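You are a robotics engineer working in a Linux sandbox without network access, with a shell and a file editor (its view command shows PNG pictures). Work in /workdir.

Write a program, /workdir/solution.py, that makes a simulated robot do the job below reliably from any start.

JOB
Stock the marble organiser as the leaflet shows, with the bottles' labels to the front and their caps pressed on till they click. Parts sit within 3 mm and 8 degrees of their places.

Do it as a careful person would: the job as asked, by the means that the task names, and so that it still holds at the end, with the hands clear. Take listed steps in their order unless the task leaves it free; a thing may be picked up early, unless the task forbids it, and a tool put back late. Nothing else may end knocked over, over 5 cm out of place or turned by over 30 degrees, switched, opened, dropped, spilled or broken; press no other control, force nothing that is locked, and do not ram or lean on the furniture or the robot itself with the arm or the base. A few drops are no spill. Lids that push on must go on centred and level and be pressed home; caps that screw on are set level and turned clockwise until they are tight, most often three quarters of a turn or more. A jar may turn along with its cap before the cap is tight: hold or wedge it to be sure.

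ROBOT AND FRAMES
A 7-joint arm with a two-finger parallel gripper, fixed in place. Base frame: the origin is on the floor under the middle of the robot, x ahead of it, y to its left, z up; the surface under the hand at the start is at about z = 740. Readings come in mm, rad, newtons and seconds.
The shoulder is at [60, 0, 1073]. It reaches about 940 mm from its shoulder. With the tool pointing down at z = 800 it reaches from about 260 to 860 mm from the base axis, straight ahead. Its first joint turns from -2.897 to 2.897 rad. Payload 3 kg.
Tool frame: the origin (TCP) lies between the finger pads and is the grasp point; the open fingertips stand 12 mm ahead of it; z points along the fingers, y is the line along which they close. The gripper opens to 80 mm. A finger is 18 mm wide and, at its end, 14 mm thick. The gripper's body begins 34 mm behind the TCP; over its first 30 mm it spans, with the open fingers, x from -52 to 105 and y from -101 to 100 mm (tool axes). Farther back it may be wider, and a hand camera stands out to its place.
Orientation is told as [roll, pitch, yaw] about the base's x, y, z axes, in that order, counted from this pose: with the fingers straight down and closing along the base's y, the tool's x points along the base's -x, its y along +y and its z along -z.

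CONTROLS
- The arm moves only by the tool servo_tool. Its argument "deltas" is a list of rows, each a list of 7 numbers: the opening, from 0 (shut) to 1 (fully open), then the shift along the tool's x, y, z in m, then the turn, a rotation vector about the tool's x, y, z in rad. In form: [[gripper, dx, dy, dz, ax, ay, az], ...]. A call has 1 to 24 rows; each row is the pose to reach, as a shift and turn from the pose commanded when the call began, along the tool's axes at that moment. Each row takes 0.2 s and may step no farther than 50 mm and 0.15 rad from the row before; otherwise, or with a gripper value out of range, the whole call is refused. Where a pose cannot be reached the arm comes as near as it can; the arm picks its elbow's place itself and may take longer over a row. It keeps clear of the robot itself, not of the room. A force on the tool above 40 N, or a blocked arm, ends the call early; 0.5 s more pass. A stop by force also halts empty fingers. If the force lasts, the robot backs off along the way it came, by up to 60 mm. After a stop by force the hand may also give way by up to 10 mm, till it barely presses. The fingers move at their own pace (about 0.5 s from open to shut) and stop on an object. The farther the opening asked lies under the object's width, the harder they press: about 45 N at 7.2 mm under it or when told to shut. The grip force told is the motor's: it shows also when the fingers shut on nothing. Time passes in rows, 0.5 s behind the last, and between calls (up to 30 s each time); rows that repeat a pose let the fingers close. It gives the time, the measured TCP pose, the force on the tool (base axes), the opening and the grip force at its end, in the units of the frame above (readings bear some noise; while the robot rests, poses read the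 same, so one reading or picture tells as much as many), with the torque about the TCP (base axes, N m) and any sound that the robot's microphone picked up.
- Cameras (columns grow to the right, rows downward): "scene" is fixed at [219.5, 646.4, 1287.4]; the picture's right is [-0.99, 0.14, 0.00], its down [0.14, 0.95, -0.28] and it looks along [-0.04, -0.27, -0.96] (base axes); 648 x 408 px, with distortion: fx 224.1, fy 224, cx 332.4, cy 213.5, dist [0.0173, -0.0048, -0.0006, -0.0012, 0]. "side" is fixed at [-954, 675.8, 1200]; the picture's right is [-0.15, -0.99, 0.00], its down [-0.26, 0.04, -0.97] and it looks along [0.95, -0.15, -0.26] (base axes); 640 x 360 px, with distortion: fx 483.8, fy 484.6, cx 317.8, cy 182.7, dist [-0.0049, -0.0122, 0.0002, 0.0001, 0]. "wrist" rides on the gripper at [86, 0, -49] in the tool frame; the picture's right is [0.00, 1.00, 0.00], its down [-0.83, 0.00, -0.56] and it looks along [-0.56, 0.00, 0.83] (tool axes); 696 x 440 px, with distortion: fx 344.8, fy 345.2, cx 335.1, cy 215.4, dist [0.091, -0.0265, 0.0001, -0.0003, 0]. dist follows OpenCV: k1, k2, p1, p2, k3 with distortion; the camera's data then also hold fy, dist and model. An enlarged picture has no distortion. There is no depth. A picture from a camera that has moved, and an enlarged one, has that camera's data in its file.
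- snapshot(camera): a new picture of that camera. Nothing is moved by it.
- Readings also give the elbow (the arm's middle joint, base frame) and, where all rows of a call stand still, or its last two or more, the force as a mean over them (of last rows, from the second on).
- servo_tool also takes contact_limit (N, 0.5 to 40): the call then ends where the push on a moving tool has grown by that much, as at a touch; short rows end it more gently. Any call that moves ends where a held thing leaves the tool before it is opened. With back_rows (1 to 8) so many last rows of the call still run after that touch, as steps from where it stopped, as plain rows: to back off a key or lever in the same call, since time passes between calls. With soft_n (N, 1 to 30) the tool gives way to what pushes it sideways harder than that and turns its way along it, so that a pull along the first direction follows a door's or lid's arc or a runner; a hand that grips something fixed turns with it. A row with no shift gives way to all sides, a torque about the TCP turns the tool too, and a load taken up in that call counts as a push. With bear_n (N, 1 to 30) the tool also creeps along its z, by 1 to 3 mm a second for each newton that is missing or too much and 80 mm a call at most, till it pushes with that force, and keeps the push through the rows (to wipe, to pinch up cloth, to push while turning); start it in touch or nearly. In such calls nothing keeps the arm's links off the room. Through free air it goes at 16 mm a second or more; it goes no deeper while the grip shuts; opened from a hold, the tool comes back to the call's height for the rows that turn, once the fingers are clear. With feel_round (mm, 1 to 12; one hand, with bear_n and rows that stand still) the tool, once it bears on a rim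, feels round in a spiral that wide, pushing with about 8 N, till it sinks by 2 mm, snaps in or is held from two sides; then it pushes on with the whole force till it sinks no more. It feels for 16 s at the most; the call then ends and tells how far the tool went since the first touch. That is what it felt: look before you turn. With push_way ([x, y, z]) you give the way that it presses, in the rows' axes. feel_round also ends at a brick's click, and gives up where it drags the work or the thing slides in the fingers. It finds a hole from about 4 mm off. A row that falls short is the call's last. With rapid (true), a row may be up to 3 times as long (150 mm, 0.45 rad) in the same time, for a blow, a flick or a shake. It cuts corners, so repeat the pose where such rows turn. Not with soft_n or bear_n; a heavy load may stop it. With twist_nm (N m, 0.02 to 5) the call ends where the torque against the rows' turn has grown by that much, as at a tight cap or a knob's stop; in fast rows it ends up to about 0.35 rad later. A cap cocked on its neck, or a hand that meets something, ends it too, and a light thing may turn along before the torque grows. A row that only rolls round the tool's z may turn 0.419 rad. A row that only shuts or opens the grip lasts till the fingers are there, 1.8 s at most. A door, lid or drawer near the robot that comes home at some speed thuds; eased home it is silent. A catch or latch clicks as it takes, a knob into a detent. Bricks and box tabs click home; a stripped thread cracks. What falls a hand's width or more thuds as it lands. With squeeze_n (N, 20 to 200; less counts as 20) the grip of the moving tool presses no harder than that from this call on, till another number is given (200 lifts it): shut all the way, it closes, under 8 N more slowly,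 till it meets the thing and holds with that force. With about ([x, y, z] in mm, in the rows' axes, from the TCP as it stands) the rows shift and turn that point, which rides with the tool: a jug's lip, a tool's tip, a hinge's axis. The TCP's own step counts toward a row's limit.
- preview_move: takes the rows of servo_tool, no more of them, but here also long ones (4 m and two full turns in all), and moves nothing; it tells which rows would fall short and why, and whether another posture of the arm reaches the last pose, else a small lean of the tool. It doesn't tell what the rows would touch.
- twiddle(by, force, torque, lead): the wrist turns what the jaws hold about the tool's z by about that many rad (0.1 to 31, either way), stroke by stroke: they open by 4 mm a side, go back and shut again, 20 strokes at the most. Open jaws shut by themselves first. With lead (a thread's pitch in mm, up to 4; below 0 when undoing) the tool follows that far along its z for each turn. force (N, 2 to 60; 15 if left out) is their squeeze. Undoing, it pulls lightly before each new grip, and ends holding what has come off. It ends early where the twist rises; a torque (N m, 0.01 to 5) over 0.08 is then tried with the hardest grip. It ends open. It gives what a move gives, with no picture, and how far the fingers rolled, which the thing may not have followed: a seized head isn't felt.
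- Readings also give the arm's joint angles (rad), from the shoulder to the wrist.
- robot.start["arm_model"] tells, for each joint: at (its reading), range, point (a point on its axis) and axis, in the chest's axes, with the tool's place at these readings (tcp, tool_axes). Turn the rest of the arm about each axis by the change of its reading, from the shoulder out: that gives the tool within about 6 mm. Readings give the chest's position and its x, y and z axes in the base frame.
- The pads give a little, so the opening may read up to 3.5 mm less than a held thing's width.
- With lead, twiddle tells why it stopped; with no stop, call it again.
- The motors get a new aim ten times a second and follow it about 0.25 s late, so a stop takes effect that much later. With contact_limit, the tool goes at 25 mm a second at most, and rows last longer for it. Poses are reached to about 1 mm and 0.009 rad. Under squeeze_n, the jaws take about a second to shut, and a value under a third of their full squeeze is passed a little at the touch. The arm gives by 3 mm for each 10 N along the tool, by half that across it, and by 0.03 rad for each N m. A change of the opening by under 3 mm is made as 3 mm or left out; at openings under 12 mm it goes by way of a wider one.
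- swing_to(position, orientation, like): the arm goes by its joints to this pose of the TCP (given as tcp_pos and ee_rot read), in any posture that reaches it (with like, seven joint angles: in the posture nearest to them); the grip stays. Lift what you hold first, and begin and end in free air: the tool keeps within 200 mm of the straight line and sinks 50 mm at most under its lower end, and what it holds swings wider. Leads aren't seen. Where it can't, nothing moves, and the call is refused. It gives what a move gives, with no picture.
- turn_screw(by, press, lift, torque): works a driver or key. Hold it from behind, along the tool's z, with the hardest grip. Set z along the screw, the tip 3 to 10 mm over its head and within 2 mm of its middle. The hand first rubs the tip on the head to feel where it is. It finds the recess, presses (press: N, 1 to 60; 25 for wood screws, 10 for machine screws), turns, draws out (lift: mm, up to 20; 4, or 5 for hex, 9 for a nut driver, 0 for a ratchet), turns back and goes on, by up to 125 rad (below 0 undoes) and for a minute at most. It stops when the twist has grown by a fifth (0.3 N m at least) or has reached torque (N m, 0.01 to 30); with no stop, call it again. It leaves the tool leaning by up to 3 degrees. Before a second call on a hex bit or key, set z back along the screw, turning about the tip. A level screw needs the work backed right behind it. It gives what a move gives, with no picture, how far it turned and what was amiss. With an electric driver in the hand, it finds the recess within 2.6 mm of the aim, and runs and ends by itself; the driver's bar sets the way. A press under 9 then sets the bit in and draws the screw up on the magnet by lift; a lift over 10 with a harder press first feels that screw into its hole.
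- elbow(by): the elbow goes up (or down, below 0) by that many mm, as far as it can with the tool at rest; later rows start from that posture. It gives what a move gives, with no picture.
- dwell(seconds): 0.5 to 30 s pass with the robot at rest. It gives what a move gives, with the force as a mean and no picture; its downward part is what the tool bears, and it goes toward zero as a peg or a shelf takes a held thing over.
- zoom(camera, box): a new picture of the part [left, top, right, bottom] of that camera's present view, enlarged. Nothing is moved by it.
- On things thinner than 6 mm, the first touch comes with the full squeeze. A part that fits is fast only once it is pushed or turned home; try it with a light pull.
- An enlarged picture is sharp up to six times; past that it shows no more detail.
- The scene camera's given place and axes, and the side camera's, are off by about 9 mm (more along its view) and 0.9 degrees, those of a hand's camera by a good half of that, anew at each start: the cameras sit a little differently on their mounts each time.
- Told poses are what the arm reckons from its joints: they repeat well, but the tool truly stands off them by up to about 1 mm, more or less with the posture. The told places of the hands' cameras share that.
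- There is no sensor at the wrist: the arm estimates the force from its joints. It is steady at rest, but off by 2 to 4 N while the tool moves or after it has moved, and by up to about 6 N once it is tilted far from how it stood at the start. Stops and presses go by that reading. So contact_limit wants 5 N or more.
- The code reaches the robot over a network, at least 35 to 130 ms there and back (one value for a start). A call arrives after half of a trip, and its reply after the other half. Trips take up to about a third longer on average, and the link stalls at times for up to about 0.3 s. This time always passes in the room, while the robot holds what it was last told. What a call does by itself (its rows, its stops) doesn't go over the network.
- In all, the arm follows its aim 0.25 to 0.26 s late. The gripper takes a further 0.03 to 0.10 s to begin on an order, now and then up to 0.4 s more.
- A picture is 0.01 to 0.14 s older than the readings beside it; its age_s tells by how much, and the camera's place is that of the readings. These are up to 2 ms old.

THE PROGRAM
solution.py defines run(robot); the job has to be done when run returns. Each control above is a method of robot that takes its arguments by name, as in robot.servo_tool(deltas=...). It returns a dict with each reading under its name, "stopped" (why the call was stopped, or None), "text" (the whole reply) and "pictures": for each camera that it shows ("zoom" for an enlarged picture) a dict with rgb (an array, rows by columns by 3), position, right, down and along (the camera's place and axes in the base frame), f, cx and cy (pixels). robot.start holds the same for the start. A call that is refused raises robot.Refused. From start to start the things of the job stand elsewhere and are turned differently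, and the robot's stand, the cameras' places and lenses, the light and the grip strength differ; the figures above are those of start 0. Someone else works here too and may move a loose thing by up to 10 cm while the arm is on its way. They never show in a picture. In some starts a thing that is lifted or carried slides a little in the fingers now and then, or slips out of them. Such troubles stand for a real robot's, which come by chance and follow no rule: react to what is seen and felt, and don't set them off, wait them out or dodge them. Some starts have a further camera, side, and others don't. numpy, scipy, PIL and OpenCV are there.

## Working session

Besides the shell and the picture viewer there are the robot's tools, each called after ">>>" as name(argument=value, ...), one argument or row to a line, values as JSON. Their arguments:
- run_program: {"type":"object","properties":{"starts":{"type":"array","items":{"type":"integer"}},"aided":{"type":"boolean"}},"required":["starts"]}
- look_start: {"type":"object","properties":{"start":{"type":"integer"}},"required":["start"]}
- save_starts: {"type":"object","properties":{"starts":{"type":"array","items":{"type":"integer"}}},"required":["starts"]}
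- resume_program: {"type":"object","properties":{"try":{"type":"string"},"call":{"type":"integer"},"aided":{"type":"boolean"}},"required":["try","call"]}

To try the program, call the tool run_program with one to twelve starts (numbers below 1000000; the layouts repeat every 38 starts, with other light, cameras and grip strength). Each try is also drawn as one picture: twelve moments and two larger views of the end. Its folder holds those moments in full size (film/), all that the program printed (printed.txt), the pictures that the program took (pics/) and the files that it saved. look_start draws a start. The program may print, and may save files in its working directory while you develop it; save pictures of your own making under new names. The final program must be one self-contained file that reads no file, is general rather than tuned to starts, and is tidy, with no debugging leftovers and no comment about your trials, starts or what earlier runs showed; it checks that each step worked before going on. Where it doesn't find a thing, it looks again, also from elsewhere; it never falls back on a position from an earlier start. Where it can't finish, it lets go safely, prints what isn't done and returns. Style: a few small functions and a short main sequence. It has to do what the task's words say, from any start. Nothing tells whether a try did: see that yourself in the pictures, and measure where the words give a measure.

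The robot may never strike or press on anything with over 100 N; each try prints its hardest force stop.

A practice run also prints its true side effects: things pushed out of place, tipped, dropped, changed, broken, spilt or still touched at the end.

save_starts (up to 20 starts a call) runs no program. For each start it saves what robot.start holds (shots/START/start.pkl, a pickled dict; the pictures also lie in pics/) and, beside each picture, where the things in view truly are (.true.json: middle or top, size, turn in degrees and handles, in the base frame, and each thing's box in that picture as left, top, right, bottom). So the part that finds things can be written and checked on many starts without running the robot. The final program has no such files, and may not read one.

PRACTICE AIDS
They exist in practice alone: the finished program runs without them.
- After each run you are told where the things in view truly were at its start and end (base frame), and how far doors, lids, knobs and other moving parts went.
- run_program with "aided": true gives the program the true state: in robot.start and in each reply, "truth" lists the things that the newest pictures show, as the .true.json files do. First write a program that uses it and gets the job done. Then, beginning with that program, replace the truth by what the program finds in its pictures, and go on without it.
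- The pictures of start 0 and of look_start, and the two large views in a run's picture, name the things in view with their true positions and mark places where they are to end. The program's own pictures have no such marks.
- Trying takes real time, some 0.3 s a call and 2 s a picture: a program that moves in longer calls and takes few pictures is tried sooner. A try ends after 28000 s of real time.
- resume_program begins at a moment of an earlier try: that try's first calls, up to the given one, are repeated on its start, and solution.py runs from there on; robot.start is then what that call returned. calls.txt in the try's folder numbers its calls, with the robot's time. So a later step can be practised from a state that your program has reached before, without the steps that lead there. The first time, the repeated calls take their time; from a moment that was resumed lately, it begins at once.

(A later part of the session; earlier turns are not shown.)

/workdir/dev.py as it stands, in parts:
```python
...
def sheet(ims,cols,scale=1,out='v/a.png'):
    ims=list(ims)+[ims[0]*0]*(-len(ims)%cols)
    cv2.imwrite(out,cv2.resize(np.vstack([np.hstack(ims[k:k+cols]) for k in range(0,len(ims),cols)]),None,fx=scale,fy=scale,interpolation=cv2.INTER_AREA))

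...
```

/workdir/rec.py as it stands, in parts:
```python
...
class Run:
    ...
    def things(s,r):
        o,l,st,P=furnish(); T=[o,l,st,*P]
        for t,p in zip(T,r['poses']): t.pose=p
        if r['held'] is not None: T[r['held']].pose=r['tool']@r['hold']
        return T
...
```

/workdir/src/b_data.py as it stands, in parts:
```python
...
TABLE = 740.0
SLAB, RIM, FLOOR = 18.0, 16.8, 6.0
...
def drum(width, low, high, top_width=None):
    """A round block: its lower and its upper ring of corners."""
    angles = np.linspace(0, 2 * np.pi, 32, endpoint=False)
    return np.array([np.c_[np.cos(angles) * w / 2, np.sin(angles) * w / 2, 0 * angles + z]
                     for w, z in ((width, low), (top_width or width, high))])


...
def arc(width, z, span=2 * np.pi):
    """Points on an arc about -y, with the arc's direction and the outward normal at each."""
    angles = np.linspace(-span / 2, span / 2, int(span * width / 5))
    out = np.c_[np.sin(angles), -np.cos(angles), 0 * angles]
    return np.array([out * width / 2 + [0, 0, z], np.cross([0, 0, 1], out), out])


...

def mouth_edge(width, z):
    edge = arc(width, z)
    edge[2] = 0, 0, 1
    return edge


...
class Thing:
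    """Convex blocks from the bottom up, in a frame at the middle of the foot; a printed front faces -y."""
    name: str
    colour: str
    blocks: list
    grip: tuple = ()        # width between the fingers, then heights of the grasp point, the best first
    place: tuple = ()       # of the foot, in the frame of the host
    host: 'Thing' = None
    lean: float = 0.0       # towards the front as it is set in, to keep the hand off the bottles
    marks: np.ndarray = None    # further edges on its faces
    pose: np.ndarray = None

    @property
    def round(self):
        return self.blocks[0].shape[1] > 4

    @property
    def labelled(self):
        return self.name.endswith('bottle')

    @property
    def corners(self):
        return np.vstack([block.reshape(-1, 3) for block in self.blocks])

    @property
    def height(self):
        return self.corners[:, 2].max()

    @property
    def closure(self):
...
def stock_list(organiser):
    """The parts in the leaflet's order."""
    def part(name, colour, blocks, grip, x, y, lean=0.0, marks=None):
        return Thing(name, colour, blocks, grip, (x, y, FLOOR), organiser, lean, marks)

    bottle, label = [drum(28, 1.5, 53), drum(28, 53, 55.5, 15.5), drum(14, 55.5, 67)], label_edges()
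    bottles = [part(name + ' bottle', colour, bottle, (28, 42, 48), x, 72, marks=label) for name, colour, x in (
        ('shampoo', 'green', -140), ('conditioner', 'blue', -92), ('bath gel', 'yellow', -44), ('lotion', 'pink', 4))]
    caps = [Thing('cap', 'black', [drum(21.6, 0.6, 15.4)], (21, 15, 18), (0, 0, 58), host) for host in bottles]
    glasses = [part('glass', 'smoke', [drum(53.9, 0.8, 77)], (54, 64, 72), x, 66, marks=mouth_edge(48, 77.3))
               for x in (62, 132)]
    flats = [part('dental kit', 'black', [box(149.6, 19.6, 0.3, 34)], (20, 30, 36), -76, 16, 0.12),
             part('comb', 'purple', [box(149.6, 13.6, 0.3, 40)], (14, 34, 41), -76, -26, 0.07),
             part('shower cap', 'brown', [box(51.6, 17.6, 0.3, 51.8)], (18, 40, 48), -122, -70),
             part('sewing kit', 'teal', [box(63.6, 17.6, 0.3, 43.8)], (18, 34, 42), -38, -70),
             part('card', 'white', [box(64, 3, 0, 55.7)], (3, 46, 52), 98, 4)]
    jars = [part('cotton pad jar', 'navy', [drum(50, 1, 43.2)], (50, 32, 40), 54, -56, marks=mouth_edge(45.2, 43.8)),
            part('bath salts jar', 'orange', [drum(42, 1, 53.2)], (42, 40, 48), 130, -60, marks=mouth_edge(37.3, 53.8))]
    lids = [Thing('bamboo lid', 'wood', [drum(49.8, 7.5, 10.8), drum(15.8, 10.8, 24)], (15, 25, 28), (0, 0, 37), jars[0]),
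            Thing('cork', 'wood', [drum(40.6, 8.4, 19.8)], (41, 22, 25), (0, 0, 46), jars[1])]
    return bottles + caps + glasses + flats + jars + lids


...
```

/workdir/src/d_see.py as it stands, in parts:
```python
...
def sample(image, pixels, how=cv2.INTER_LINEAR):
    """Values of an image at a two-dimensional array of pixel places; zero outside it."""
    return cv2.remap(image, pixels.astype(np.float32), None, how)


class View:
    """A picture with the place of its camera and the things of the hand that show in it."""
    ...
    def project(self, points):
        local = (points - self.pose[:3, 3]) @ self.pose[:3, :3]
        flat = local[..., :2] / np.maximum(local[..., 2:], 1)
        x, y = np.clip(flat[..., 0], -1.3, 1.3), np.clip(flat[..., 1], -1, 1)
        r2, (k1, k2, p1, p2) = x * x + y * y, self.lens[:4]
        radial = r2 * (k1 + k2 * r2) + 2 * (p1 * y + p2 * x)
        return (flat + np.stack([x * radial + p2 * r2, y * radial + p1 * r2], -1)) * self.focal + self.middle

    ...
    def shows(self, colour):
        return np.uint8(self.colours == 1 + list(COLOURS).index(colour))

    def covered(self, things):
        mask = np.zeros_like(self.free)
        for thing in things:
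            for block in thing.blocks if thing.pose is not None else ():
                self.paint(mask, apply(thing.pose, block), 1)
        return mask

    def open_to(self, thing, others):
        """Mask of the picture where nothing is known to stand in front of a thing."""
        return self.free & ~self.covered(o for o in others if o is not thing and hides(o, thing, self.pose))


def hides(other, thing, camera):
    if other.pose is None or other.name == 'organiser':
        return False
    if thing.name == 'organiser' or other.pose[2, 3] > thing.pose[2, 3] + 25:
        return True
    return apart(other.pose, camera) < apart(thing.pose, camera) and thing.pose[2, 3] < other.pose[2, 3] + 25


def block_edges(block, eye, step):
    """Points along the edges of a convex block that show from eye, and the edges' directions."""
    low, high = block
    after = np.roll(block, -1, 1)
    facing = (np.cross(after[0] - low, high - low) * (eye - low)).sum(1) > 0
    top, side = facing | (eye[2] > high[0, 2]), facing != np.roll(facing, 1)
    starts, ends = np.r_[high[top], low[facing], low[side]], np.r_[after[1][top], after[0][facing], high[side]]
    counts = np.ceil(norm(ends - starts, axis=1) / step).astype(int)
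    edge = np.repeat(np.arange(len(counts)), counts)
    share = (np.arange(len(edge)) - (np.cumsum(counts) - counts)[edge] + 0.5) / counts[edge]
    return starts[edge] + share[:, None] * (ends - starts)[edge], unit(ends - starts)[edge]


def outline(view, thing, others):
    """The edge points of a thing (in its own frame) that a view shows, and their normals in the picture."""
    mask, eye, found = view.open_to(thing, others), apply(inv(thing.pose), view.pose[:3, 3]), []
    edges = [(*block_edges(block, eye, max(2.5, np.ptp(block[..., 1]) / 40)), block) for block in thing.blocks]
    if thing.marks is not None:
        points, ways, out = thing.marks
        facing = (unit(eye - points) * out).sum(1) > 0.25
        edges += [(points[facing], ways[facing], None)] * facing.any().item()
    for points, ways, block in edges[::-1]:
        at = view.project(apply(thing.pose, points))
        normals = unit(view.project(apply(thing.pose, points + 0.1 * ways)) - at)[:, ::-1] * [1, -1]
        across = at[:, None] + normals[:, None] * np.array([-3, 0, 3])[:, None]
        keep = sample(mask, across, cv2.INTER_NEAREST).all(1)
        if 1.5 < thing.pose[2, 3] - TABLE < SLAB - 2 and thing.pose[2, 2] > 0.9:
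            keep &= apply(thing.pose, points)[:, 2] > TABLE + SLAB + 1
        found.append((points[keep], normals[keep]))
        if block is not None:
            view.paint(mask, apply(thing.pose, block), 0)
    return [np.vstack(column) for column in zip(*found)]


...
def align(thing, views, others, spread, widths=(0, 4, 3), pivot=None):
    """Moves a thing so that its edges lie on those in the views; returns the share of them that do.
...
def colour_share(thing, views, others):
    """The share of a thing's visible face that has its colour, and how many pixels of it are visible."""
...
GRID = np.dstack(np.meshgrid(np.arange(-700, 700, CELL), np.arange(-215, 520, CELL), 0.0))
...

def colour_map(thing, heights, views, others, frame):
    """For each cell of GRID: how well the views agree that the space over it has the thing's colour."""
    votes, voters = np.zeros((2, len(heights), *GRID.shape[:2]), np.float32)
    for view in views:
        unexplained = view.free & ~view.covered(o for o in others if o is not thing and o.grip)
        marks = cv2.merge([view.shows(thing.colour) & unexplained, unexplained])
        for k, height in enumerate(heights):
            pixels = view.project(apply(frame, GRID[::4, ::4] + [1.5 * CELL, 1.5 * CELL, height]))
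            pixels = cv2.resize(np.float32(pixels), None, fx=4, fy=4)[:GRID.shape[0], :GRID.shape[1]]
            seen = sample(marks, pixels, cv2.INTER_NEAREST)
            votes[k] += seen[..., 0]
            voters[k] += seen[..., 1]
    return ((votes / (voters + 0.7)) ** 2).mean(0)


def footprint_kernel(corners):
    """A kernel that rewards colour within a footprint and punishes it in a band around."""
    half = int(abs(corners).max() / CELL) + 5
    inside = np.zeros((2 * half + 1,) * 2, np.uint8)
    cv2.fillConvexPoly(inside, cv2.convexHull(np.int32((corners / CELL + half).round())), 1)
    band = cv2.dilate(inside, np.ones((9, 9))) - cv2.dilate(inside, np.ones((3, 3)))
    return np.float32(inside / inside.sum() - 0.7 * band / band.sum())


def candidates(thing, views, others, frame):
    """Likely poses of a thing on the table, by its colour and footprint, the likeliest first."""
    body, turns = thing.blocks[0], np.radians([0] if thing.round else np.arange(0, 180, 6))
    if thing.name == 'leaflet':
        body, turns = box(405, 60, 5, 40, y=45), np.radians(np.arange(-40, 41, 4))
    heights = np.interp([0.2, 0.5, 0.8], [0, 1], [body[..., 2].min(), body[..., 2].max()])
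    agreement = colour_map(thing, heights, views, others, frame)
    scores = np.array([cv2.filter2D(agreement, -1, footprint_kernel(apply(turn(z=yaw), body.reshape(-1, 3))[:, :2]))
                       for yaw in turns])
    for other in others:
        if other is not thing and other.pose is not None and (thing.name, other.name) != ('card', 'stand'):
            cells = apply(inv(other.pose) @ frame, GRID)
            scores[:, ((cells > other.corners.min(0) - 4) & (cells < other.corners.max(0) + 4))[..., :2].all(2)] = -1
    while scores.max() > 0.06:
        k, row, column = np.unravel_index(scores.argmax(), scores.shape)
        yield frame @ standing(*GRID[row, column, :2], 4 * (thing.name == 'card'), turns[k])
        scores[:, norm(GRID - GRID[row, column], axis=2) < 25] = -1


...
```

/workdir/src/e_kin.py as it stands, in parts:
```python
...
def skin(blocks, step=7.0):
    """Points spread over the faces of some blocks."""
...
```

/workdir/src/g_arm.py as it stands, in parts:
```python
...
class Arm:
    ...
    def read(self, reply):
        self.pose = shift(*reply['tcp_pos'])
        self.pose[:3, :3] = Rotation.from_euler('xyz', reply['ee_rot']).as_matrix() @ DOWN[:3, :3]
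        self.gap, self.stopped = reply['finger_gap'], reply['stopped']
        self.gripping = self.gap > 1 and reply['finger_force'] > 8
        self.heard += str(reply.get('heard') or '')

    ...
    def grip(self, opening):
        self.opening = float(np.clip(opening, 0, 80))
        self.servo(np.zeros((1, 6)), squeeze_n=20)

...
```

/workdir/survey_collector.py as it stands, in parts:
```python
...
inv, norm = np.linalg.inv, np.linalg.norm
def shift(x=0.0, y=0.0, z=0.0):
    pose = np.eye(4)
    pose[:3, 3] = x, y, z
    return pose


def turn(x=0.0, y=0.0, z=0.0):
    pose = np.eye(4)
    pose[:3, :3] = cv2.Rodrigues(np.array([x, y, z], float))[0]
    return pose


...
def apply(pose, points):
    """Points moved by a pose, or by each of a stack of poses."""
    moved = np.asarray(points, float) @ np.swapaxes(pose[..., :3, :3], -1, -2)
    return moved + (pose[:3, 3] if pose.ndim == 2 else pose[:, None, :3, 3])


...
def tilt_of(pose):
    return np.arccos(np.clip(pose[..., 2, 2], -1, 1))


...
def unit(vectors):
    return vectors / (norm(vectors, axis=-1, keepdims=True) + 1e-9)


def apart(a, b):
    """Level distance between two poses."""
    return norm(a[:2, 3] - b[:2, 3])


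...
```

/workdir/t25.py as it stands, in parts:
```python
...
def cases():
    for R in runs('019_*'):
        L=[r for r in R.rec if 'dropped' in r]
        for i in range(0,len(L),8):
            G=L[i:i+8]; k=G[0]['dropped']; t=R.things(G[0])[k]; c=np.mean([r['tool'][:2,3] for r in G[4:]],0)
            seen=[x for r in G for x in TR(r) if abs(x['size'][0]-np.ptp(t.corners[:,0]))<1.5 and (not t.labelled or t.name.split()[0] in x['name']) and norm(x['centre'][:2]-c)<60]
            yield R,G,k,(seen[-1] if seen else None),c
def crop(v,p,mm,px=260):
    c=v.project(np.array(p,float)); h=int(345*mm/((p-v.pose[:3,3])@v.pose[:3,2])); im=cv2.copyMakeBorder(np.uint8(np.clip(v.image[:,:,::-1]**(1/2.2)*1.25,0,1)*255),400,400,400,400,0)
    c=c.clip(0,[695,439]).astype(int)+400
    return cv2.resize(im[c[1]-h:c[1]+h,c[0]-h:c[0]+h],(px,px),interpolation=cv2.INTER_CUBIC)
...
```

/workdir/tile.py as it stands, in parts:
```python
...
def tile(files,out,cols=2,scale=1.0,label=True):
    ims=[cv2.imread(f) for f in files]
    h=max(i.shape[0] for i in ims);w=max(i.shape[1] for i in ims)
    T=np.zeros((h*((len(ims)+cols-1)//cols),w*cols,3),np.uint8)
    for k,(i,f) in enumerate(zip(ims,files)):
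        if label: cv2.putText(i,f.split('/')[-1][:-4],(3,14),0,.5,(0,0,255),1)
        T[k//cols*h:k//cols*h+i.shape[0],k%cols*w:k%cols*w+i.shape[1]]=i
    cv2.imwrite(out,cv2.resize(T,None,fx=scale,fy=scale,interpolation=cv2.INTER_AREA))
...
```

>>> run_program(
  starts=[11,12,16,18,24,30],
  aided=true,
)

```text
start 11: the program ran to its end; ended at 1433 s after 791 calls; force stops 0; side effects: none; picture: runs/020_start11/film.png
truly, at the start (base frame, mm): small shampoo bottle middle [361.0, 569.0, 774.0], turned -50.0 degrees; small conditioner bottle middle [398.0, 512.0, 774.0], turned -137.0 degrees; small bath gel bottle middle [497.0, 622.0, 774.0], turned -85.0 degrees; small lotion bottle middle [425.0, 698.0, 774.0], turned -33.0 degrees; dental kit carton middle [608.0, 439.0, 757.0], turned 95.0 degrees; comb carton middle [603.0, 692.0, 760.0], turned -52.0 degrees; shower cap carton middle [584.0, 171.0, 766.0], turned 158.0 degrees; sewing kit carton middle [524.0, -71.0, 762.0], turned 24.0 degrees; smoked glass middle [501.0, 40.0, 779.0], turned 108.0 degrees; smoked glass middle [590.0, 251.0, 779.0], turned 158.0 degrees; cotton pad jar middle [273.0, 118.0, 762.0], turned 41.0 degrees; bamboo lid middle [302.0, -48.0, 752.0], turned 67.0 degrees; bath salts jar middle [724.0, -63.0, 767.0], turned -161.0 degrees; cork stopper middle [656.0, -85.0, 750.0], turned -173.0 degrees; welcome card middle [420.0, -125.0, 772.0], turned 0.0 degrees; black bottle cap middle [438.0, 770.0, 748.0], turned -117.0 degrees
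truly, at the end (base frame, mm): small shampoo bottle middle [502.0, 440.0, 780.0], turned -90.0 degrees; small conditioner bottle middle [502.0, 393.0, 780.0], turned -90.0 degrees; small bath gel bottle middle [502.0, 345.0, 780.0], turned -90.0 degrees; small lotion bottle middle [454.0, 655.0, 754.0], turned 33.0 degrees; dental kit carton middle [446.0, 377.0, 763.0], turned 90.0 degrees; comb carton middle [404.0, 376.0, 766.0], turned -90.0 degrees; shower cap carton middle [360.0, 423.0, 772.0], turned -90.0 degrees; sewing kit carton middle [361.0, 339.0, 768.0], turned 90.0 degrees; smoked glass middle [496.0, 239.0, 785.0], turned 138.0 degrees; smoked glass middle [497.0, 168.0, 785.0], turned -172.0 degrees; cotton pad jar middle [375.0, 247.0, 768.0], turned 116.0 degrees; bamboo lid middle [374.0, 247.0, 795.0], turned 125.0 degrees; bath salts jar middle [370.0, 170.0, 773.0], turned -116.0 degrees; cork stopper middle [371.0, 170.0, 802.0], turned -128.0 degrees; welcome card middle [434.0, 202.0, 774.0], turned -90.0 degrees; black bottle cap middle [502.0, 345.0, 812.0], turned 169.0 degrees
lotion bottle: stopped on the way (stopped in row 3: the held thing left the tool; the commanded pose is now the measured one)
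lotion bottle: it is not to be seen
lotion bottle: it is not to be seen
lotion bottle: it is not to be seen
lotion bottle: it is not to be seen
lotion bottle: it is not to be seen
lotion bottle: it is not to be seen
cap: the fingers closed to 0.2 mm
dental kit: it is not to be seen
shower cap: stopped on the way (stopped in row 3: the held thing left the tool; the commanded pose is now the measured one)
Not done: lotion bottle, cap
calls 791 sim 1432.8 cpu 162

start 12: the program ran to its end; ended at 1258 s after 710 calls; force stops 0; side effects: none; picture: runs/020_start12/film.png
truly, at the start (base frame, mm): small shampoo bottle middle [285.0, 568.0, 774.0], turned -34.0 degrees; small conditioner bottle middle [244.0, 497.0, 774.0], turned -116.0 degrees; small bath gel bottle middle [152.0, 615.0, 774.0], turned -48.0 degrees; small lotion bottle middle [249.0, 614.0, 774.0], turned 22.0 degrees; dental kit carton middle [50.0, 630.0, 757.0], turned -118.0 degrees; comb carton middle [201.0, 727.0, 760.0], turned -111.0 degrees; shower cap carton middle [329.0, 243.0, 766.0], turned -48.0 degrees; sewing kit carton middle [714.0, 211.0, 762.0], turned -129.0 degrees; smoked glass middle [718.0, 87.0, 779.0], turned -3.0 degrees; smoked glass middle [579.0, 112.0, 779.0], turned 151.0 degrees; cotton pad jar middle [596.0, 449.0, 762.0], turned 67.0 degrees; bamboo lid middle [806.0, 133.0, 752.0], turned -88.0 degrees; bath salts jar middle [706.0, 319.0, 767.0], turned 64.0 degrees; cork stopper middle [615.0, -10.0, 750.0], turned -59.0 degrees; welcome card middle [774.0, 32.0, 772.0], turned 45.0 degrees; black bottle cap middle [88.0, 509.0, 748.0], turned -22.0 degrees
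truly, at the end (base frame, mm): small shampoo bottle middle [433.0, 489.0, 780.0], turned -45.0 degrees; small conditioner bottle middle [467.0, 456.0, 780.0], turned -45.0 degrees; small bath gel bottle middle [501.0, 421.0, 780.0], turned -44.0 degrees; small lotion bottle middle [234.0, 557.0, 754.0], turned -16.0 degrees; dental kit carton middle [439.0, 404.0, 763.0], turned -45.0 degrees; comb carton middle [409.0, 375.0, 766.0], turned -45.0 degrees; shower cap carton middle [346.0, 376.0, 772.0], turned 135.0 degrees; sewing kit carton middle [404.0, 317.0, 768.0], turned 135.0 degrees; smoked glass middle [621.0, 293.0, 785.0], turned -18.0 degrees; smoked glass middle [572.0, 342.0, 785.0], turned 158.0 degrees; cotton pad jar middle [479.0, 261.0, 768.0], turned 52.0 degrees; bamboo lid middle [480.0, 261.0, 795.0], turned -73.0 degrees; bath salts jar middle [530.0, 206.0, 773.0], turned 4.0 degrees; cork stopper middle [531.0, 206.0, 802.0], turned -29.0 degrees; welcome card middle [553.0, 273.0, 774.0], turned -45.0 degrees; black bottle cap middle [501.0, 421.0, 812.0], turned -81.0 degrees
lotion bottle: stopped while lifting (stopped in row 5: the held thing left the tool; the commanded pose is now the measured one)
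lotion bottle: stopped on the way (stopped in row 3: the held thing left the tool; the commanded pose is now the measured one)
lotion bottle: it is not to be seen
lotion bottle: it is not to be seen
lotion bottle: it is not to be seen
lotion bottle: it is not to be seen
lotion bottle: it is not to be seen
glass: things have moved
Not done: lotion bottle, cap
calls 710 sim 1258.0 cpu 129

start 16: the program ran to its end; ended at 812 s after 507 calls; force stops 0; side effects: none; picture: runs/020_start16/film.png
truly, at the start (base frame, mm): small shampoo bottle middle [166.0, 483.0, 774.0], turned 12.0 degrees; small conditioner bottle middle [266.0, 455.0, 774.0], turned -68.0 degrees; small bath gel bottle middle [127.0, 636.0, 774.0], turned -77.0 degrees; small lotion bottle middle [160.0, 556.0, 774.0], turned -4.0 degrees; dental kit carton middle [329.0, 579.0, 757.0], turned -108.0 degrees; comb carton middle [283.0, 728.0, 760.0], turned -130.0 degrees; shower cap carton middle [376.0, 135.0, 766.0], turned -136.0 degrees; sewing kit carton middle [715.0, 122.0, 762.0], turned -154.0 degrees; smoked glass middle [658.0, 197.0, 779.0], turned -120.0 degrees; smoked glass middle [599.0, 14.0, 779.0], turned 55.0 degrees; cotton pad jar middle [454.0, 79.0, 762.0], turned -122.0 degrees; bamboo lid middle [574.0, -66.0, 752.0], turned -141.0 degrees; bath salts jar middle [807.0, 60.0, 767.0], turned -70.0 degrees; cork stopper middle [696.0, 277.0, 750.0], turned -75.0 degrees; welcome card middle [739.0, -4.0, 772.0], turned 45.0 degrees; black bottle cap middle [217.0, 522.0, 748.0], turned -56.0 degrees
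truly, at the end (base frame, mm): small shampoo bottle middle [397.0, 454.0, 780.0], turned -45.0 degrees; small conditioner bottle middle [431.0, 420.0, 780.0], turned -46.0 degrees; small bath gel bottle middle [465.0, 386.0, 780.0], turned -45.0 degrees; small lotion bottle middle [499.0, 353.0, 780.0], turned -46.0 degrees; dental kit carton middle [403.0, 369.0, 763.0], turned -45.0 degrees; comb carton middle [373.0, 340.0, 766.0], turned -45.0 degrees; shower cap carton middle [310.0, 341.0, 772.0], turned -45.0 degrees; sewing kit carton middle [370.0, 282.0, 768.0], turned 135.0 degrees; smoked glass middle [585.0, 258.0, 785.0], turned -150.0 degrees; smoked glass middle [536.0, 306.0, 785.0], turned 40.0 degrees; cotton pad jar middle [445.0, 226.0, 768.0], turned -107.0 degrees; bamboo lid middle [445.0, 226.0, 795.0], turned -111.0 degrees; bath salts jar middle [495.0, 170.0, 773.0], turned -85.0 degrees; cork stopper middle [496.0, 170.0, 802.0], turned -106.0 degrees; welcome card middle [517.0, 238.0, 774.0], turned -45.0 degrees; black bottle cap middle [465.0, 386.0, 812.0], turned -133.0 degrees
conditioner bottle: it slipped out
The organiser is stocked.
calls 507 sim 811.5 cpu 56

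start 18: the program ran to its end; ended at 907 s after 534 calls; force stops 0; side effects: none; picture: runs/020_start18/film.png
truly, at the start (base frame, mm): small shampoo bottle middle [69.0, 442.0, 774.0], turned -1.0 degrees; small conditioner bottle middle [164.0, 514.0, 774.0], turned -121.0 degrees; small bath gel bottle middle [47.0, 692.0, 774.0], turned -34.0 degrees; small lotion bottle middle [136.0, 605.0, 774.0], turned 36.0 degrees; dental kit carton middle [210.0, 632.0, 757.0], turned 141.0 degrees; comb carton middle [229.0, 799.0, 760.0], turned -118.0 degrees; shower cap carton middle [188.0, 333.0, 766.0], turned 56.0 degrees; sewing kit carton middle [616.0, -42.0, 762.0], turned 107.0 degrees; smoked glass middle [626.0, 309.0, 779.0], turned -130.0 degrees; smoked glass middle [739.0, 456.0, 779.0], turned -114.0 degrees; cotton pad jar middle [750.0, 194.0, 762.0], turned -59.0 degrees; bamboo lid middle [486.0, 141.0, 752.0], turned -29.0 degrees; bath salts jar middle [617.0, 121.0, 767.0], turned 156.0 degrees; cork stopper middle [678.0, -6.0, 750.0], turned 132.0 degrees; welcome card middle [668.0, 67.0, 772.0], turned 45.0 degrees; black bottle cap middle [73.0, 573.0, 748.0], turned -29.0 degrees
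truly, at the end (base frame, mm): small shampoo bottle middle [327.0, 526.0, 780.0], turned -45.0 degrees; small conditioner bottle middle [361.0, 491.0, 780.0], turned -44.0 degrees; small bath gel bottle middle [395.0, 458.0, 780.0], turned -45.0 degrees; small lotion bottle middle [429.0, 423.0, 780.0], turned -45.0 degrees; dental kit carton middle [332.0, 441.0, 763.0], turned 135.0 degrees; comb carton middle [303.0, 410.0, 766.0], turned -45.0 degrees; shower cap carton middle [239.0, 411.0, 772.0], turned 135.0 degrees; sewing kit carton middle [299.0, 352.0, 768.0], turned -45.0 degrees; smoked glass middle [514.0, 329.0, 785.0], turned -175.0 degrees; smoked glass middle [466.0, 377.0, 785.0], turned -114.0 degrees; cotton pad jar middle [374.0, 297.0, 768.0], turned -44.0 degrees; bamboo lid middle [374.0, 297.0, 795.0], turned 16.0 degrees; bath salts jar middle [424.0, 241.0, 773.0], turned 142.0 degrees; cork stopper middle [424.0, 241.0, 802.0], turned -167.0 degrees; welcome card middle [446.0, 306.0, 774.0], turned -45.0 degrees; black bottle cap middle [361.0, 491.0, 812.0], turned -29.0 degrees
bath gel bottle: stopped while lifting (stopped in row 5: the held thing left the tool; the commanded pose is now the measured one)
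lotion bottle: stopped while lifting (stopped in row 5: the held thing left the tool; the commanded pose is now the measured one)
The organiser is stocked.
calls 534 sim 906.7 cpu 57

start 24: the program ran to its end; ended at 810 s after 501 calls; force stops 0; side effects: none; picture: runs/020_start24/film.png
truly, at the start (base frame, mm): small shampoo bottle middle [415.0, 242.0, 774.0], turned -30.0 degrees; small conditioner bottle middle [476.0, 283.0, 774.0], turned -148.0 degrees; small bath gel bottle middle [415.0, 310.0, 774.0], turned -88.0 degrees; small lotion bottle middle [423.0, 393.0, 774.0], turned -42.0 degrees; dental kit carton middle [539.0, 367.0, 757.0], turned 79.0 degrees; comb carton middle [643.0, 399.0, 760.0], turned -106.0 degrees; shower cap carton middle [521.0, -284.0, 766.0], turned -102.0 degrees; sewing kit carton middle [338.0, 45.0, 762.0], turned -93.0 degrees; smoked glass middle [651.0, -118.0, 779.0], turned 75.0 degrees; smoked glass middle [855.0, -207.0, 779.0], turned 28.0 degrees; cotton pad jar middle [381.0, -486.0, 762.0], turned -6.0 degrees; bamboo lid middle [363.0, -331.0, 752.0], turned 105.0 degrees; bath salts jar middle [423.0, -248.0, 767.0], turned 24.0 degrees; cork stopper middle [722.0, -243.0, 750.0], turned 89.0 degrees; welcome card middle [470.0, -425.0, 772.0], turned 0.0 degrees; black bottle cap middle [313.0, 382.0, 748.0], turned -100.0 degrees
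truly, at the end (base frame, mm): small shampoo bottle middle [553.0, 140.0, 780.0], turned -90.0 degrees; small conditioner bottle middle [552.0, 92.0, 780.0], turned -90.0 degrees; small bath gel bottle middle [553.0, 44.0, 780.0], turned -90.0 degrees; small lotion bottle middle [553.0, -4.0, 780.0], turned -90.0 degrees; dental kit carton middle [497.0, 76.0, 763.0], turned 90.0 degrees; comb carton middle [455.0, 77.0, 766.0], turned -90.0 degrees; shower cap carton middle [411.0, 122.0, 772.0], turned 90.0 degrees; sewing kit carton middle [411.0, 38.0, 768.0], turned -90.0 degrees; smoked glass middle [546.0, -62.0, 785.0], turned 136.0 degrees; smoked glass middle [547.0, -132.0, 785.0], turned 43.0 degrees; cotton pad jar middle [424.0, -54.0, 768.0], turned 39.0 degrees; bamboo lid middle [424.0, -55.0, 795.0], turned 133.0 degrees; bath salts jar middle [420.0, -131.0, 773.0], turned 99.0 degrees; cork stopper middle [420.0, -131.0, 802.0], turned 89.0 degrees; welcome card middle [484.0, -99.0, 774.0], turned -90.0 degrees; black bottle cap middle [553.0, 140.0, 812.0], turned -176.0 degrees
card: stopped while lifting (stopped in row 5: the held thing left the tool; the commanded pose is now the measured one)
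The organiser is stocked.
calls 501 sim 809.8 cpu 55

start 30: the program ran to its end; ended at 1152 s after 646 calls; force stops 0; side effects: none; picture: runs/020_start30/film.png
truly, at the start (base frame, mm): small shampoo bottle middle [208.0, 627.0, 774.0], turned 3.0 degrees; small conditioner bottle middle [246.0, 573.0, 774.0], turned -100.0 degrees; small bath gel bottle middle [140.0, 728.0, 774.0], turned -45.0 degrees; small lotion bottle middle [256.0, 780.0, 774.0], turned 41.0 degrees; dental kit carton middle [396.0, 757.0, 757.0], turned 176.0 degrees; comb carton middle [480.0, 617.0, 760.0], turned 133.0 degrees; shower cap carton middle [835.0, 327.0, 766.0], turned -171.0 degrees; sewing kit carton middle [805.0, 167.0, 762.0], turned -38.0 degrees; smoked glass middle [742.0, 268.0, 779.0], turned -11.0 degrees; smoked glass middle [913.0, 302.0, 779.0], turned 27.0 degrees; cotton pad jar middle [551.0, 154.0, 762.0], turned 0.0 degrees; bamboo lid middle [646.0, 61.0, 752.0], turned 61.0 degrees; bath salts jar middle [707.0, 368.0, 767.0], turned 59.0 degrees; cork stopper middle [737.0, 13.0, 750.0], turned -64.0 degrees; welcome card middle [739.0, 138.0, 772.0], turned 45.0 degrees; black bottle cap middle [55.0, 643.0, 748.0], turned -74.0 degrees
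truly, at the end (base frame, mm): small shampoo bottle middle [398.0, 595.0, 780.0], turned -45.0 degrees; small conditioner bottle middle [432.0, 562.0, 780.0], turned -44.0 degrees; small bath gel bottle middle [465.0, 528.0, 780.0], turned -45.0 degrees; small lotion bottle middle [499.0, 494.0, 780.0], turned -45.0 degrees; dental kit carton middle [403.0, 511.0, 763.0], turned -45.0 degrees; comb carton middle [373.0, 481.0, 766.0], turned 135.0 degrees; shower cap carton middle [309.0, 482.0, 772.0], turned -45.0 degrees; sewing kit carton middle [370.0, 423.0, 768.0], turned 135.0 degrees; smoked glass middle [536.0, 448.0, 785.0], turned 65.0 degrees; smoked glass middle [585.0, 399.0, 785.0], turned 55.0 degrees; cotton pad jar middle [444.0, 368.0, 768.0], turned 30.0 degrees; bamboo lid middle [443.0, 368.0, 795.0], turned 106.0 degrees; bath salts jar middle [495.0, 312.0, 773.0], turned 51.0 degrees; cork stopper middle [495.0, 312.0, 802.0], turned -12.0 degrees; welcome card middle [518.0, 379.0, 774.0], turned -45.0 degrees; black bottle cap middle [432.0, 562.0, 812.0], turned 167.0 degrees
card: things have moved
The organiser is stocked.
calls 646 sim 1152.2 cpu 82
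```

```bash
cd /workdir && cp -r src src_bak1 && python3 - <<'E'
def sub(p,a,b,n=1):
    s=open(p).read(); assert a in s,(p,a); open(p,'w').write(s.replace(a,b) if n==0 else s.replace(a,b,n))
p='src/b_data.py'
sub(p,'''def mouth_edge(width, z):
    edge = arc(width, z)
    edge[2] = 0, 0, 1
    return edge
''','''def mouth_edge(width, z, way=1):
    edge = arc(width, z)
    edge[2] = 0, 0, way
    return edge
''')
sub(p,'''    """Convex blocks from the bottom up, in a frame at the middle of the foot; a printed front faces -y."""''',
'''    """Convex blocks, the body first, in a frame at the middle of the foot; a printed front faces -y."""''')
sub(p,'''    @property
    def closure(self):''','''    @property
    def middle(self):
        return shift(*apply(self.pose, [0, 0, self.height / 2]))

    @property
    def lowest(self):
        return apply(self.pose, self.corners)[:, 2].min()

    @property
    def closure(self):''')
sub(p,'''    caps = [Thing('cap', 'black', [drum(21.6, 0.6, 15.4)], (21, 15, 18), (0, 0, 58), host) for host in bottles]
''','''    caps = [Thing('cap', 'black', [drum(21.6, 0.6, 15.4)], (21, 15, 18), (0, 0, 58), host, marks=mouth_edge(15.5, 0.3, -1))
            for host in bottles]
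''')
sub(p,'''    lids = [Thing('bamboo lid', 'wood', [drum(49.8, 7.5, 10.8), drum(15.8, 10.8, 24)], (15, 25, 28), (0, 0, 37), jars[0]),
            Thing('cork', 'wood', [drum(40.6, 8.4, 19.8)], (41, 22, 25), (0, 0, 46), jars[1])]
''','''    lid = [drum(49.8, 7.5, 10.8), drum(15.8, 10.8, 24), drum(40, 0, 7.5, 43)]
    lids = [Thing('bamboo lid', 'wood', lid, (15, 25, 28), (0, 0, 37), jars[0]),
            Thing('cork', 'wood', [drum(40.6, 8.4, 19.8), drum(33, 0, 8.4, 35)], (41, 22, 25), (0, 0, 46), jars[1])]
''')
p='src/d_see.py'
sub(p,'''    if thing.name == 'organiser' or other.pose[2, 3] > thing.pose[2, 3] + 25:
        return True
    return apart(other.pose, camera) < apart(thing.pose, camera) and thing.pose[2, 3] < other.pose[2, 3] + 25
''','''    above = other.lowest - thing.lowest
    return (thing.name == 'organiser' or above > 25
            or above > -25 and apart(other.middle, camera) < apart(thing.middle, camera))
''')
sub(p,'''    top, side = facing | (eye[2] > high[0, 2]), facing != np.roll(facing, 1)
    starts, ends = np.r_[high[top], low[facing], low[side]], np.r_[after[1][top], after[0][facing], high[side]]
''','''    top, foot, side = facing | (eye[2] > high[0, 2]), facing | (eye[2] < low[0, 2]), facing != np.roll(facing, 1)
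    starts, ends = np.r_[high[top], low[foot], low[side]], np.r_[after[1][top], after[0][foot], high[side]]
''')
sub(p,'''def outline(view, thing, others):''','''def brim(thing):
    """The height up to which a thing is hidden by the recess or the jar that it stands in."""
    foot = thing.pose[2, 3]
    if tilt_of(thing.pose) < 0.45 and 1.5 < foot - TABLE < SLAB - 2:
        return TABLE + SLAB + 1
    return foot + 7 if thing.colour == 'wood' and apart(thing.pose, thing.goal) < 8 else 0


def outline(view, thing, others):''')
sub(p,'''    edges = [(*block_edges(block, eye, max(2.5, np.ptp(block[..., 1]) / 40)), block) for block in thing.blocks]
''','''    edges = [(*block_edges(block, eye, max(2.5, np.ptp(block[..., 1]) / 40)), block)
             for block in sorted(thing.blocks, key=lambda block: abs(block[..., 2].mean() - eye[2]))]
''')
sub(p,'''        edges += [(points[facing], ways[facing], None)] * facing.any().item()
    for points, ways, block in edges[::-1]:''','''        edges[:0] = [(points[facing], ways[facing], None)] * facing.any().item()
    for points, ways, block in edges:''')
sub(p,'''        keep = sample(mask, across, cv2.INTER_NEAREST).all(1)
        if 1.5 < thing.pose[2, 3] - TABLE < SLAB - 2 and thing.pose[2, 2] > 0.9:
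            keep &= apply(thing.pose, points)[:, 2] > TABLE + SLAB + 1
        found.append((points[keep], normals[keep]))
        if block is not None:
''','''        keep = sample(mask, across, cv2.INTER_NEAREST).all(1) & (apply(thing.pose, points)[:, 2] > brim(thing))
        found.append((points[keep], normals[keep]))
        if block is not None and np.ptp(block[..., 2]):
''')
s=open(p).read(); a=s.index('def colour_map'); b=s.index('def footprint_kernel')
s=s[:a]+'''def colour_map(thing, points, views, others):
    """How well the views agree that there is the thing's colour at each of an array of points."""
    tally = np.zeros((*points.shape[:-1], 2), np.float32)
    for view in views:
        clear = view.free & ~view.covered(o for o in others if o is not thing and o.grip)
        pixels = view.project(points.reshape(-1, *points.shape[-2:]))
        tally += sample(cv2.merge([view.shows(thing.colour) & clear, clear]), pixels, cv2.INTER_NEAREST).reshape(tally.shape)
    return (tally[..., 0] / (tally[..., 1] + 0.7)) ** 2


'''+s[b:]
s=s.replace("agreement = colour_map(thing, heights, views, others, frame)","agreement = colour_map(thing, apply(frame, GRID + np.outer(heights, [0, 0, 1])[:, None, None]), views, others).mean(0)")
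open(p,'w').write(s)
E
cat > src/e_lost.py <<'E'


# ---------------------------------------------------------------- finding a part that has fallen

SPACE = np.stack(np.meshgrid(*[np.arange(-120, 120, 2.5)] * 2, np.arange(0, 165, 2.5), indexing='ij'), -1)


def turned(part, by):
    """A part's pose when it is turned about its middle."""
    return part.pose @ shift(z=part.height / 2) @ by @ shift(z=-part.height / 2)


def rough_poses(part, views, others, site):
    """Poses in which a part fills the space of its colour round a site: the best for each face that may be up,
    and some more that lean."""
    origin = np.r_[site[:2, 3], TABLE]
    space = np.pad(colour_map(part, origin + SPACE, views, others), 1)
    random = np.random.default_rng(0)
    points = random.choice(skin(part.blocks, 4), 120) - [0, 0, part.height / 2]
    half = abs(points).max(0)
    inner, outer = points * np.maximum(1 - 1.5 / half, 0), points * (1 + 6 / half)

    def filled(poses, points):
        cells = np.clip((apply(poses, points) - origin - SPACE[0, 0, 0]) / 2.5 + 1.5, 0, np.array(space.shape) - 1)
        return space[tuple(cells.astype(int).transpose(2, 0, 1))].mean(1)

    weights = space[1:-1, 1:-1, 1:-1].ravel().astype(float) ** 4 + 1e-12
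    for rest, lean in [(np.eye(4), 0), (turn(y=np.pi / 2), 0), (turn(x=np.pi / 2), 0)] + [(np.eye(4), 1)] * 3:
        poses, worth = np.tile(rest, (1500, 1, 1)), np.full(1500, -9.0)
        poses[:, :3, 3] = origin + random.choice(SPACE.reshape(-1, 3), 1500, p=weights / weights.sum())
        for scale in np.r_[20, np.geomspace(2, 0.1, 60)]:
            trials, steps = poses.copy(), random.normal(0, scale, (len(poses), 6))
            trials[:, :3, 3] += min(1, 2 / scale) * 3 * steps[:, :3]
            trials[:, :3, :3] = Rotation.from_rotvec(steps[:, 3:] * [lean, lean, 1] / 6).as_matrix() @ poses[:, :3, :3]
            scores = filled(trials, inner) - 0.5 * filled(trials, outer)
            poses[scores > worth], worth = trials[scores > worth], np.maximum(scores, worth)
            best = np.argsort(-worth)[:max(30, int(len(poses) * 0.8))]
            poses, worth = poses[best], worth[best]
        yield poses[0] @ shift(z=-part.height / 2)


def print_gain(part, views, others):
    """How much more print a carton or card shows on the upper part of its faces than on the lower."""
    gain = 0
    for view in views:
        eye, clear = apply(inv(part.pose), view.pose[:3, 3]), view.open_to(part, others)
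        y = np.sign(eye[1]) * part.grip[0] / 2
        bands = [np.dstack(np.meshgrid(np.arange(-17, 17, 0.5), y, np.linspace(*band, 12) * part.height)).reshape(-1, 12, 3)
                 for band in ((0.66, 0.84), (0.16, 0.34))]
        pixels = [view.project(apply(part.pose, band)) for band in bands]
        upper, lower = (np.mean(abs(np.diff(sample(np.sqrt(view.image), at), axis=0)).mean(2) * sample(clear, at)[1:])
                        for at in pixels)
        gain += (upper - lower) * max(0, abs(unit(eye)[1]) - 0.2)
    return gain


def spot_fallen(part, views, others, site):
    """Sets a part's pose to the one round a site, upright or not, that fits the views best; else to None."""
    fits = [(0, None)]
    for pose in rough_poses(part, views, others, site):
        for flip in (0, np.pi)[:1 + part.round]:
            trial = replace(part, pose=pose, marks=None if part.labelled else part.marks)
            trial.pose = turned(trial, turn(y=flip))
            share = align(trial, views, others, [3, 3, 3, 0.1, 0.1, 0.1], (0, 0, 5, 3, 3), trial.middle)
            count = sum(len(outline(view, trial, others)[0]) for view in views)
            DBG.append((share, count, colour_share(trial, views, others)[0], trial.pose))
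            if trial.lowest > TABLE - 3 and colour_share(trial, views, others)[0] > 0.2:
                fits.append(((share - 0.45) * count, trial.pose))
    part.pose = max(fits, key=lambda fit: fit[0])[1]
    if part.pose is not None and not part.round:
        square = abs(np.ptp(part.corners[:, 0]) - part.height) < 2
        poses = [turned(part, turn(y=k * np.pi / 2)) for k in range(0, 4, 1 if square else 2)]
        gains = [print_gain(replace(part, pose=pose), views, others) for pose in poses]
        DBG.append(gains)
        part.pose = poses[np.argmax(gains)]
DBG = []
E
cat > t26.py <<'E'
from t25 import *
ks=eval(sys.argv[1]); ims=[]; only=eval(sys.argv[2]) if len(sys.argv)>2 else None
for R,G,k,x,c in cases():
    if k not in ks or x is None or (only and R.start not in only): continue
    if k==17 and 'card' not in x['name']: continue
    T=R.things(G[0]); t=T[k]; V=[R.view(r,True) for r in G]; t.pose=None; DBG.clear(); t0=time.time()
    spot_fallen(t,V,T,shift(*(np.array(x['centre'])+[12,-9,0])))
    msg='NONE' if t.pose is None else f"off {t.middle[:3,3]-x['centre']} tilt {np.degrees(tilt_of(t.pose)):.0f}"
    ok=t.pose is not None and norm(t.middle[:3,3]-x['centre'])<2.5 and abs(np.degrees(tilt_of(t.pose))-x['tilt'])<5
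    print('ok ' if ok else 'BAD',R.start,k,t.name,'z',x['centre'][2],'t',x['tilt'],msg,f'{time.time()-t0:.0f}s', (np.array(DBG[-1])*1000).round(1) if not t.round and t.pose is not None else '')
    if not ok or len(sys.argv)>3:
        print('     ',' | '.join(f"{d[0]:.2f} {d[1]} c{d[2]:.1f} t{np.degrees(tilt_of(d[3])):.0f} d{norm(apply(d[3],[0,0,t.height/2])-x['centre']):.0f}" for d in DBG if isinstance(d,tuple)))
        for v in V[4:]:
            w=View.__new__(View); w.__dict__.update(v.__dict__); w.image=v.image.copy(); 
            if t.pose is not None:
                for q in v.project(apply(t.pose,outline(v,t,T)[0])).round().astype(int): w.image[q[1],q[0]]=1,0,0
            im=crop(w,x['centre'],max(25,t.corners.max()*.85),230); cv2.putText(im,f"{R.start} k{k} t{x['tilt']}",(3,16),0,.55,(0,0,255),2); ims.append(im)
if ims: sheet(ims[:48],8,out=f'v/a{ks[0]}.png')
E
(python3 t26.py "(3,4,5,6,7,8,9,10)" > v/o1.txt 2>&1 &  python3 t26.py "(11,12,13,14,15,16,17,18,19,20,21)" > v/o2.txt 2>&1; wait); cat v/o1.txt v/o2.txt
```

```text
BAD 1 10 cap z 748.0 t 0 off [105.26 -55.22 149.48] tilt 90 2s 
      0.25 115 c0.4 t2 d166 | 0.21 138 c0.3 t173 d166 | 0.48 51 c1.0 t90 d191 | 0.28 55 c1.0 t91 d190 | 0.00 142 c0.6 t89 d171 | 0.00 94 c0.6 t93 d170 | 0.14 117 c0.3 t33 d160 | 0.18 99 c0.3 t150 d161 | 0.18 96 c0.4 t30 d161 | 0.19 109 c0.4 t150 d160 | 0.18 100 c0.6 t46 d164 | 0.11 101 c0.6 t124 d161
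ok  1 4 conditioner bottle z 754.0 t 90 off [ 0.76 -0.16 -0.07] tilt 90 5s 
BAD 1 6 lotion bottle z 772.0 t 90 off [ 8.88 -9.45  0.24] tilt 90 5s 
      0.32 1357 c0.4 t10 d33 | 0.38 1088 c0.5 t177 d29 | 0.57 1338 c0.5 t90 d13 | 0.50 1317 c0.5 t90 d5 | 0.57 1338 c0.5 t90 d13 | 0.51 1318 c0.5 t90 d5 | 0.58 1332 c0.5 t90 d13 | 0.50 1323 c0.5 t90 d5 | 0.57 1336 c0.5 t90 d13 | 0.51 1323 c0.5 t90 d5 | 0.57 1336 c0.5 t90 d13 | 0.51 1318 c0.5 t90 d5
ok  1 3 shampoo bottle z 754.0 t 90 off [-0.56 -0.32  0.17] tilt 90 5s 
ok  1 5 bath gel bottle z 754.0 t 90 off [ 0.93 -0.73 -0.04] tilt 90 4s 
BAD 2 4 conditioner bottle z 754.0 t 90 off [  7.68 -12.11  -0.11] tilt 89 4s 
      0.35 1347 c0.6 t14 d29 | 0.34 1096 c0.6 t175 d30 | 0.66 1302 c0.8 t89 d14 | 0.45 1299 c0.7 t89 d10 | 0.66 1302 c0.8 t89 d14 | 0.44 1303 c0.7 t89 d10 | 0.65 1302 c0.8 t89 d14 | 0.44 1299 c0.7 t89 d10 | 0.65 1302 c0.8 t89 d14 | 0.44 1303 c0.7 t89 d10 | 0.65 1301 c0.8 t89 d14 | 0.44 1299 c0.7 t89 d10
ok  2 3 shampoo bottle z 754.0 t 90 off [ 0.63 -0.2   0.07] tilt 90 4s 
BAD 2 9 cap z 766.0 t 0 NONE 3s 
      0.00 0 c0.8 t0 d35 | 0.44 625 c0.8 t148 d35 | 0.32 522 c0.8 t81 d31 | 0.33 513 c0.8 t91 d34 | 0.33 534 c0.8 t99 d35 | 0.34 513 c0.8 t82 d35 | 0.43 456 c0.8 t53 d34 | 0.36 555 c0.8 t129 d34 | 0.44 462 c0.8 t52 d34 | 0.37 551 c0.7 t130 d32 | 0.42 623 c0.7 t146 d34 | 0.42 470 c0.7 t34 d34
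ok  2 6 lotion bottle z 754.0 t 90 off [-0.33 -0.3  -0.17] tilt 90 4s 
ok  2 5 bath gel bottle z 792.0 t 0 off [-0.1  -0.66 -0.61] tilt 0 4s 
ok  20 6 lotion bottle z 769.0 t 73 off [ 0.33  0.17 -0.84] tilt 73 4s 
BAD 20 7 cap z 748.0 t 0 NONE 2s 
      0.00 0 c0.8 t0 d112 | 0.20 507 c0.8 t165 d115 | 0.23 385 c0.9 t84 d115 | 0.23 476 c0.9 t96 d116 | 0.24 393 c0.9 t84 d114 | 0.24 454 c0.9 t98 d115 | 0.23 393 c0.9 t83 d113 | 0.22 481 c0.9 t96 d115 | 0.24 392 c0.9 t84 d114 | 0.24 478 c0.9 t93 d115 | 0.22 462 c0.9 t91 d115 | 0.24 394 c0.9 t85 d114
ok  20 5 bath gel bottle z 754.0 t 90 off [ 0.47  0.22 -0.07] tilt 90 4s 
BAD 20 9 cap z 748.0 t 0 NONE 2s 
      0.00 0 c0.7 t0 d109 | 0.23 499 c0.8 t164 d115 | 0.22 377 c0.9 t92 d112 | 0.18 471 c0.9 t89 d112 | 0.21 381 c0.9 t93 d112 | 0.20 498 c0.9 t95 d113 | 0.28 380 c0.9 t83 d113 | 0.25 467 c0.9 t95 d114 | 0.24 451 c0.9 t95 d114 | 0.25 360 c0.9 t82 d113 | 0.24 457 c0.9 t94 d114 | 0.25 376 c0.9 t84 d115
BAD 4 8 cap z 748.0 t 0 NONE 3s 
      0.09 248 c0.7 t15 d112 | 0.09 341 c0.6 t173 d112 | 0.11 277 c0.7 t84 d113 | 0.12 344 c0.7 t98 d113 | 0.12 279 c0.7 t85 d113 | 0.11 342 c0.7 t97 d113 | 0.09 254 c0.6 t6 d112 | 0.13 355 c0.6 t171 d110 | 0.09 264 c0.7 t15 d113 | 0.08 343 c0.6 t171 d111 | 0.10 251 c0.7 t15 d112 | 0.09 332 c0.6 t164 d112
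ok  4 4 conditioner bottle z 754.0 t 90 off [-0.84 -0.33 -0.1 ] tilt 91 4s 
ok  4 5 bath gel bottle z 754.0 t 90 off [-1.31  0.89 -0.1 ] tilt 90 4s 
ok  5 9 cap z 748.0 t 180 off [-0.94  0.05  0.61] tilt 178 3s 
ok  5 3 shampoo bottle z 754.0 t 90 off [-0.62  0.38  0.12] tilt 90 5s 
BAD 5 6 lotion bottle z 754.0 t 90 off [ 9.54 -8.3   0.16] tilt 90 5s 
      0.33 1347 c0.5 t7 d31 | 0.43 1088 c0.5 t177 d25 | 0.66 1330 c0.5 t90 d13 | 0.52 1325 c0.6 t90 d5 | 0.66 1320 c0.6 t90 d13 | 0.52 1321 c0.6 t90 d5 | 0.66 1314 c0.5 t90 d13 | 0.52 1326 c0.6 t90 d5 | 0.66 1328 c0.6 t90 d13 | 0.52 1327 c0.6 t90 d5 | 0.66 1316 c0.6 t90 d13 | 0.52 1326 c0.6 t90 d5
BAD 5 4 conditioner bottle z 754.0 t 90 off [8.95 8.87 0.17] tilt 90 6s 
      0.30 1342 c0.6 t16 d23 | 0.34 1086 c0.6 t176 d24 | 0.63 1303 c0.7 t90 d13 | 0.43 1259 c0.7 t90 d5 | 0.63 1304 c0.7 t90 d13 | 0.44 1261 c0.7 t90 d5 | 0.63 1301 c0.7 t90 d13 | 0.45 1264 c0.7 t90 d5 | 0.64 1309 c0.7 t90 d13 | 0.44 1256 c0.7 t90 d5 | 0.63 1300 c0.7 t90 d13 | 0.44 1260 c0.7 t90 d5
ok  5 5 bath gel bottle z 754.0 t 90 off [0.19 0.68 0.28] tilt 90 5s 
BAD 1 17 card z 769.0 t 103 NONE 3s 
      0.22 756 c0.7 t3 d76 | 0.29 923 c0.9 t99 d5 | 0.22 953 c0.9 t100 d26 | 0.23 698 c0.9 t25 d76 | 0.23 1032 c0.9 t20 d63 | 0.22 674 c0.9 t25 d88
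BAD 1 13 dental kit z 768.0 t 90 off [ 1.4   3.51 -5.  ] tilt 9 4s [0. 0.]
      0.45 1216 c0.8 t1 d10 | 0.20 1784 c0.4 t81 d44 | 0.30 1764 c0.7 t92 d12 | 0.45 1225 c0.8 t9 d6 | 0.41 1756 c0.8 t62 d9 | 0.31 1840 c0.8 t174 d22
ok  1 19 bath salts jar z 761.0 t 90 off [-0.13  0.59 -0.11] tilt 90 5s 
ok  1 18 cotton pad jar z 765.0 t 90 off [-0.28  0.61 -0.29] tilt 90 4s 
ok  1 16 sewing kit z 749.0 t 90 off [-0.31  0.21 -0.14] tilt 89 2s [0. 0.]
Traceback (most recent call last):
  File "/workdir/t26.py", line 7, in <module>
    spot_fallen(t,V,T,shift(*(np.array(x['centre'])+[12,-9,0])))
    ~~~~~~~~~~~^^^^^^^^^^^^^^^^^^^^^^^^^^^^^^^^^^^^^^^^^^^^^^^^^
  File "<string>", line 702, in spot_fallen
  File "<string>", line 374, in align
  File "<string>", line 311, in outline
  File "<string>", line 295, in brim
  File "<string>", line 106, in goal
ValueError: matmul: Input operand 0 does not have enough dimensions (has 0, gufunc core with signature (n?,k),(k,m?)->(n?,m?) requires 1)
```

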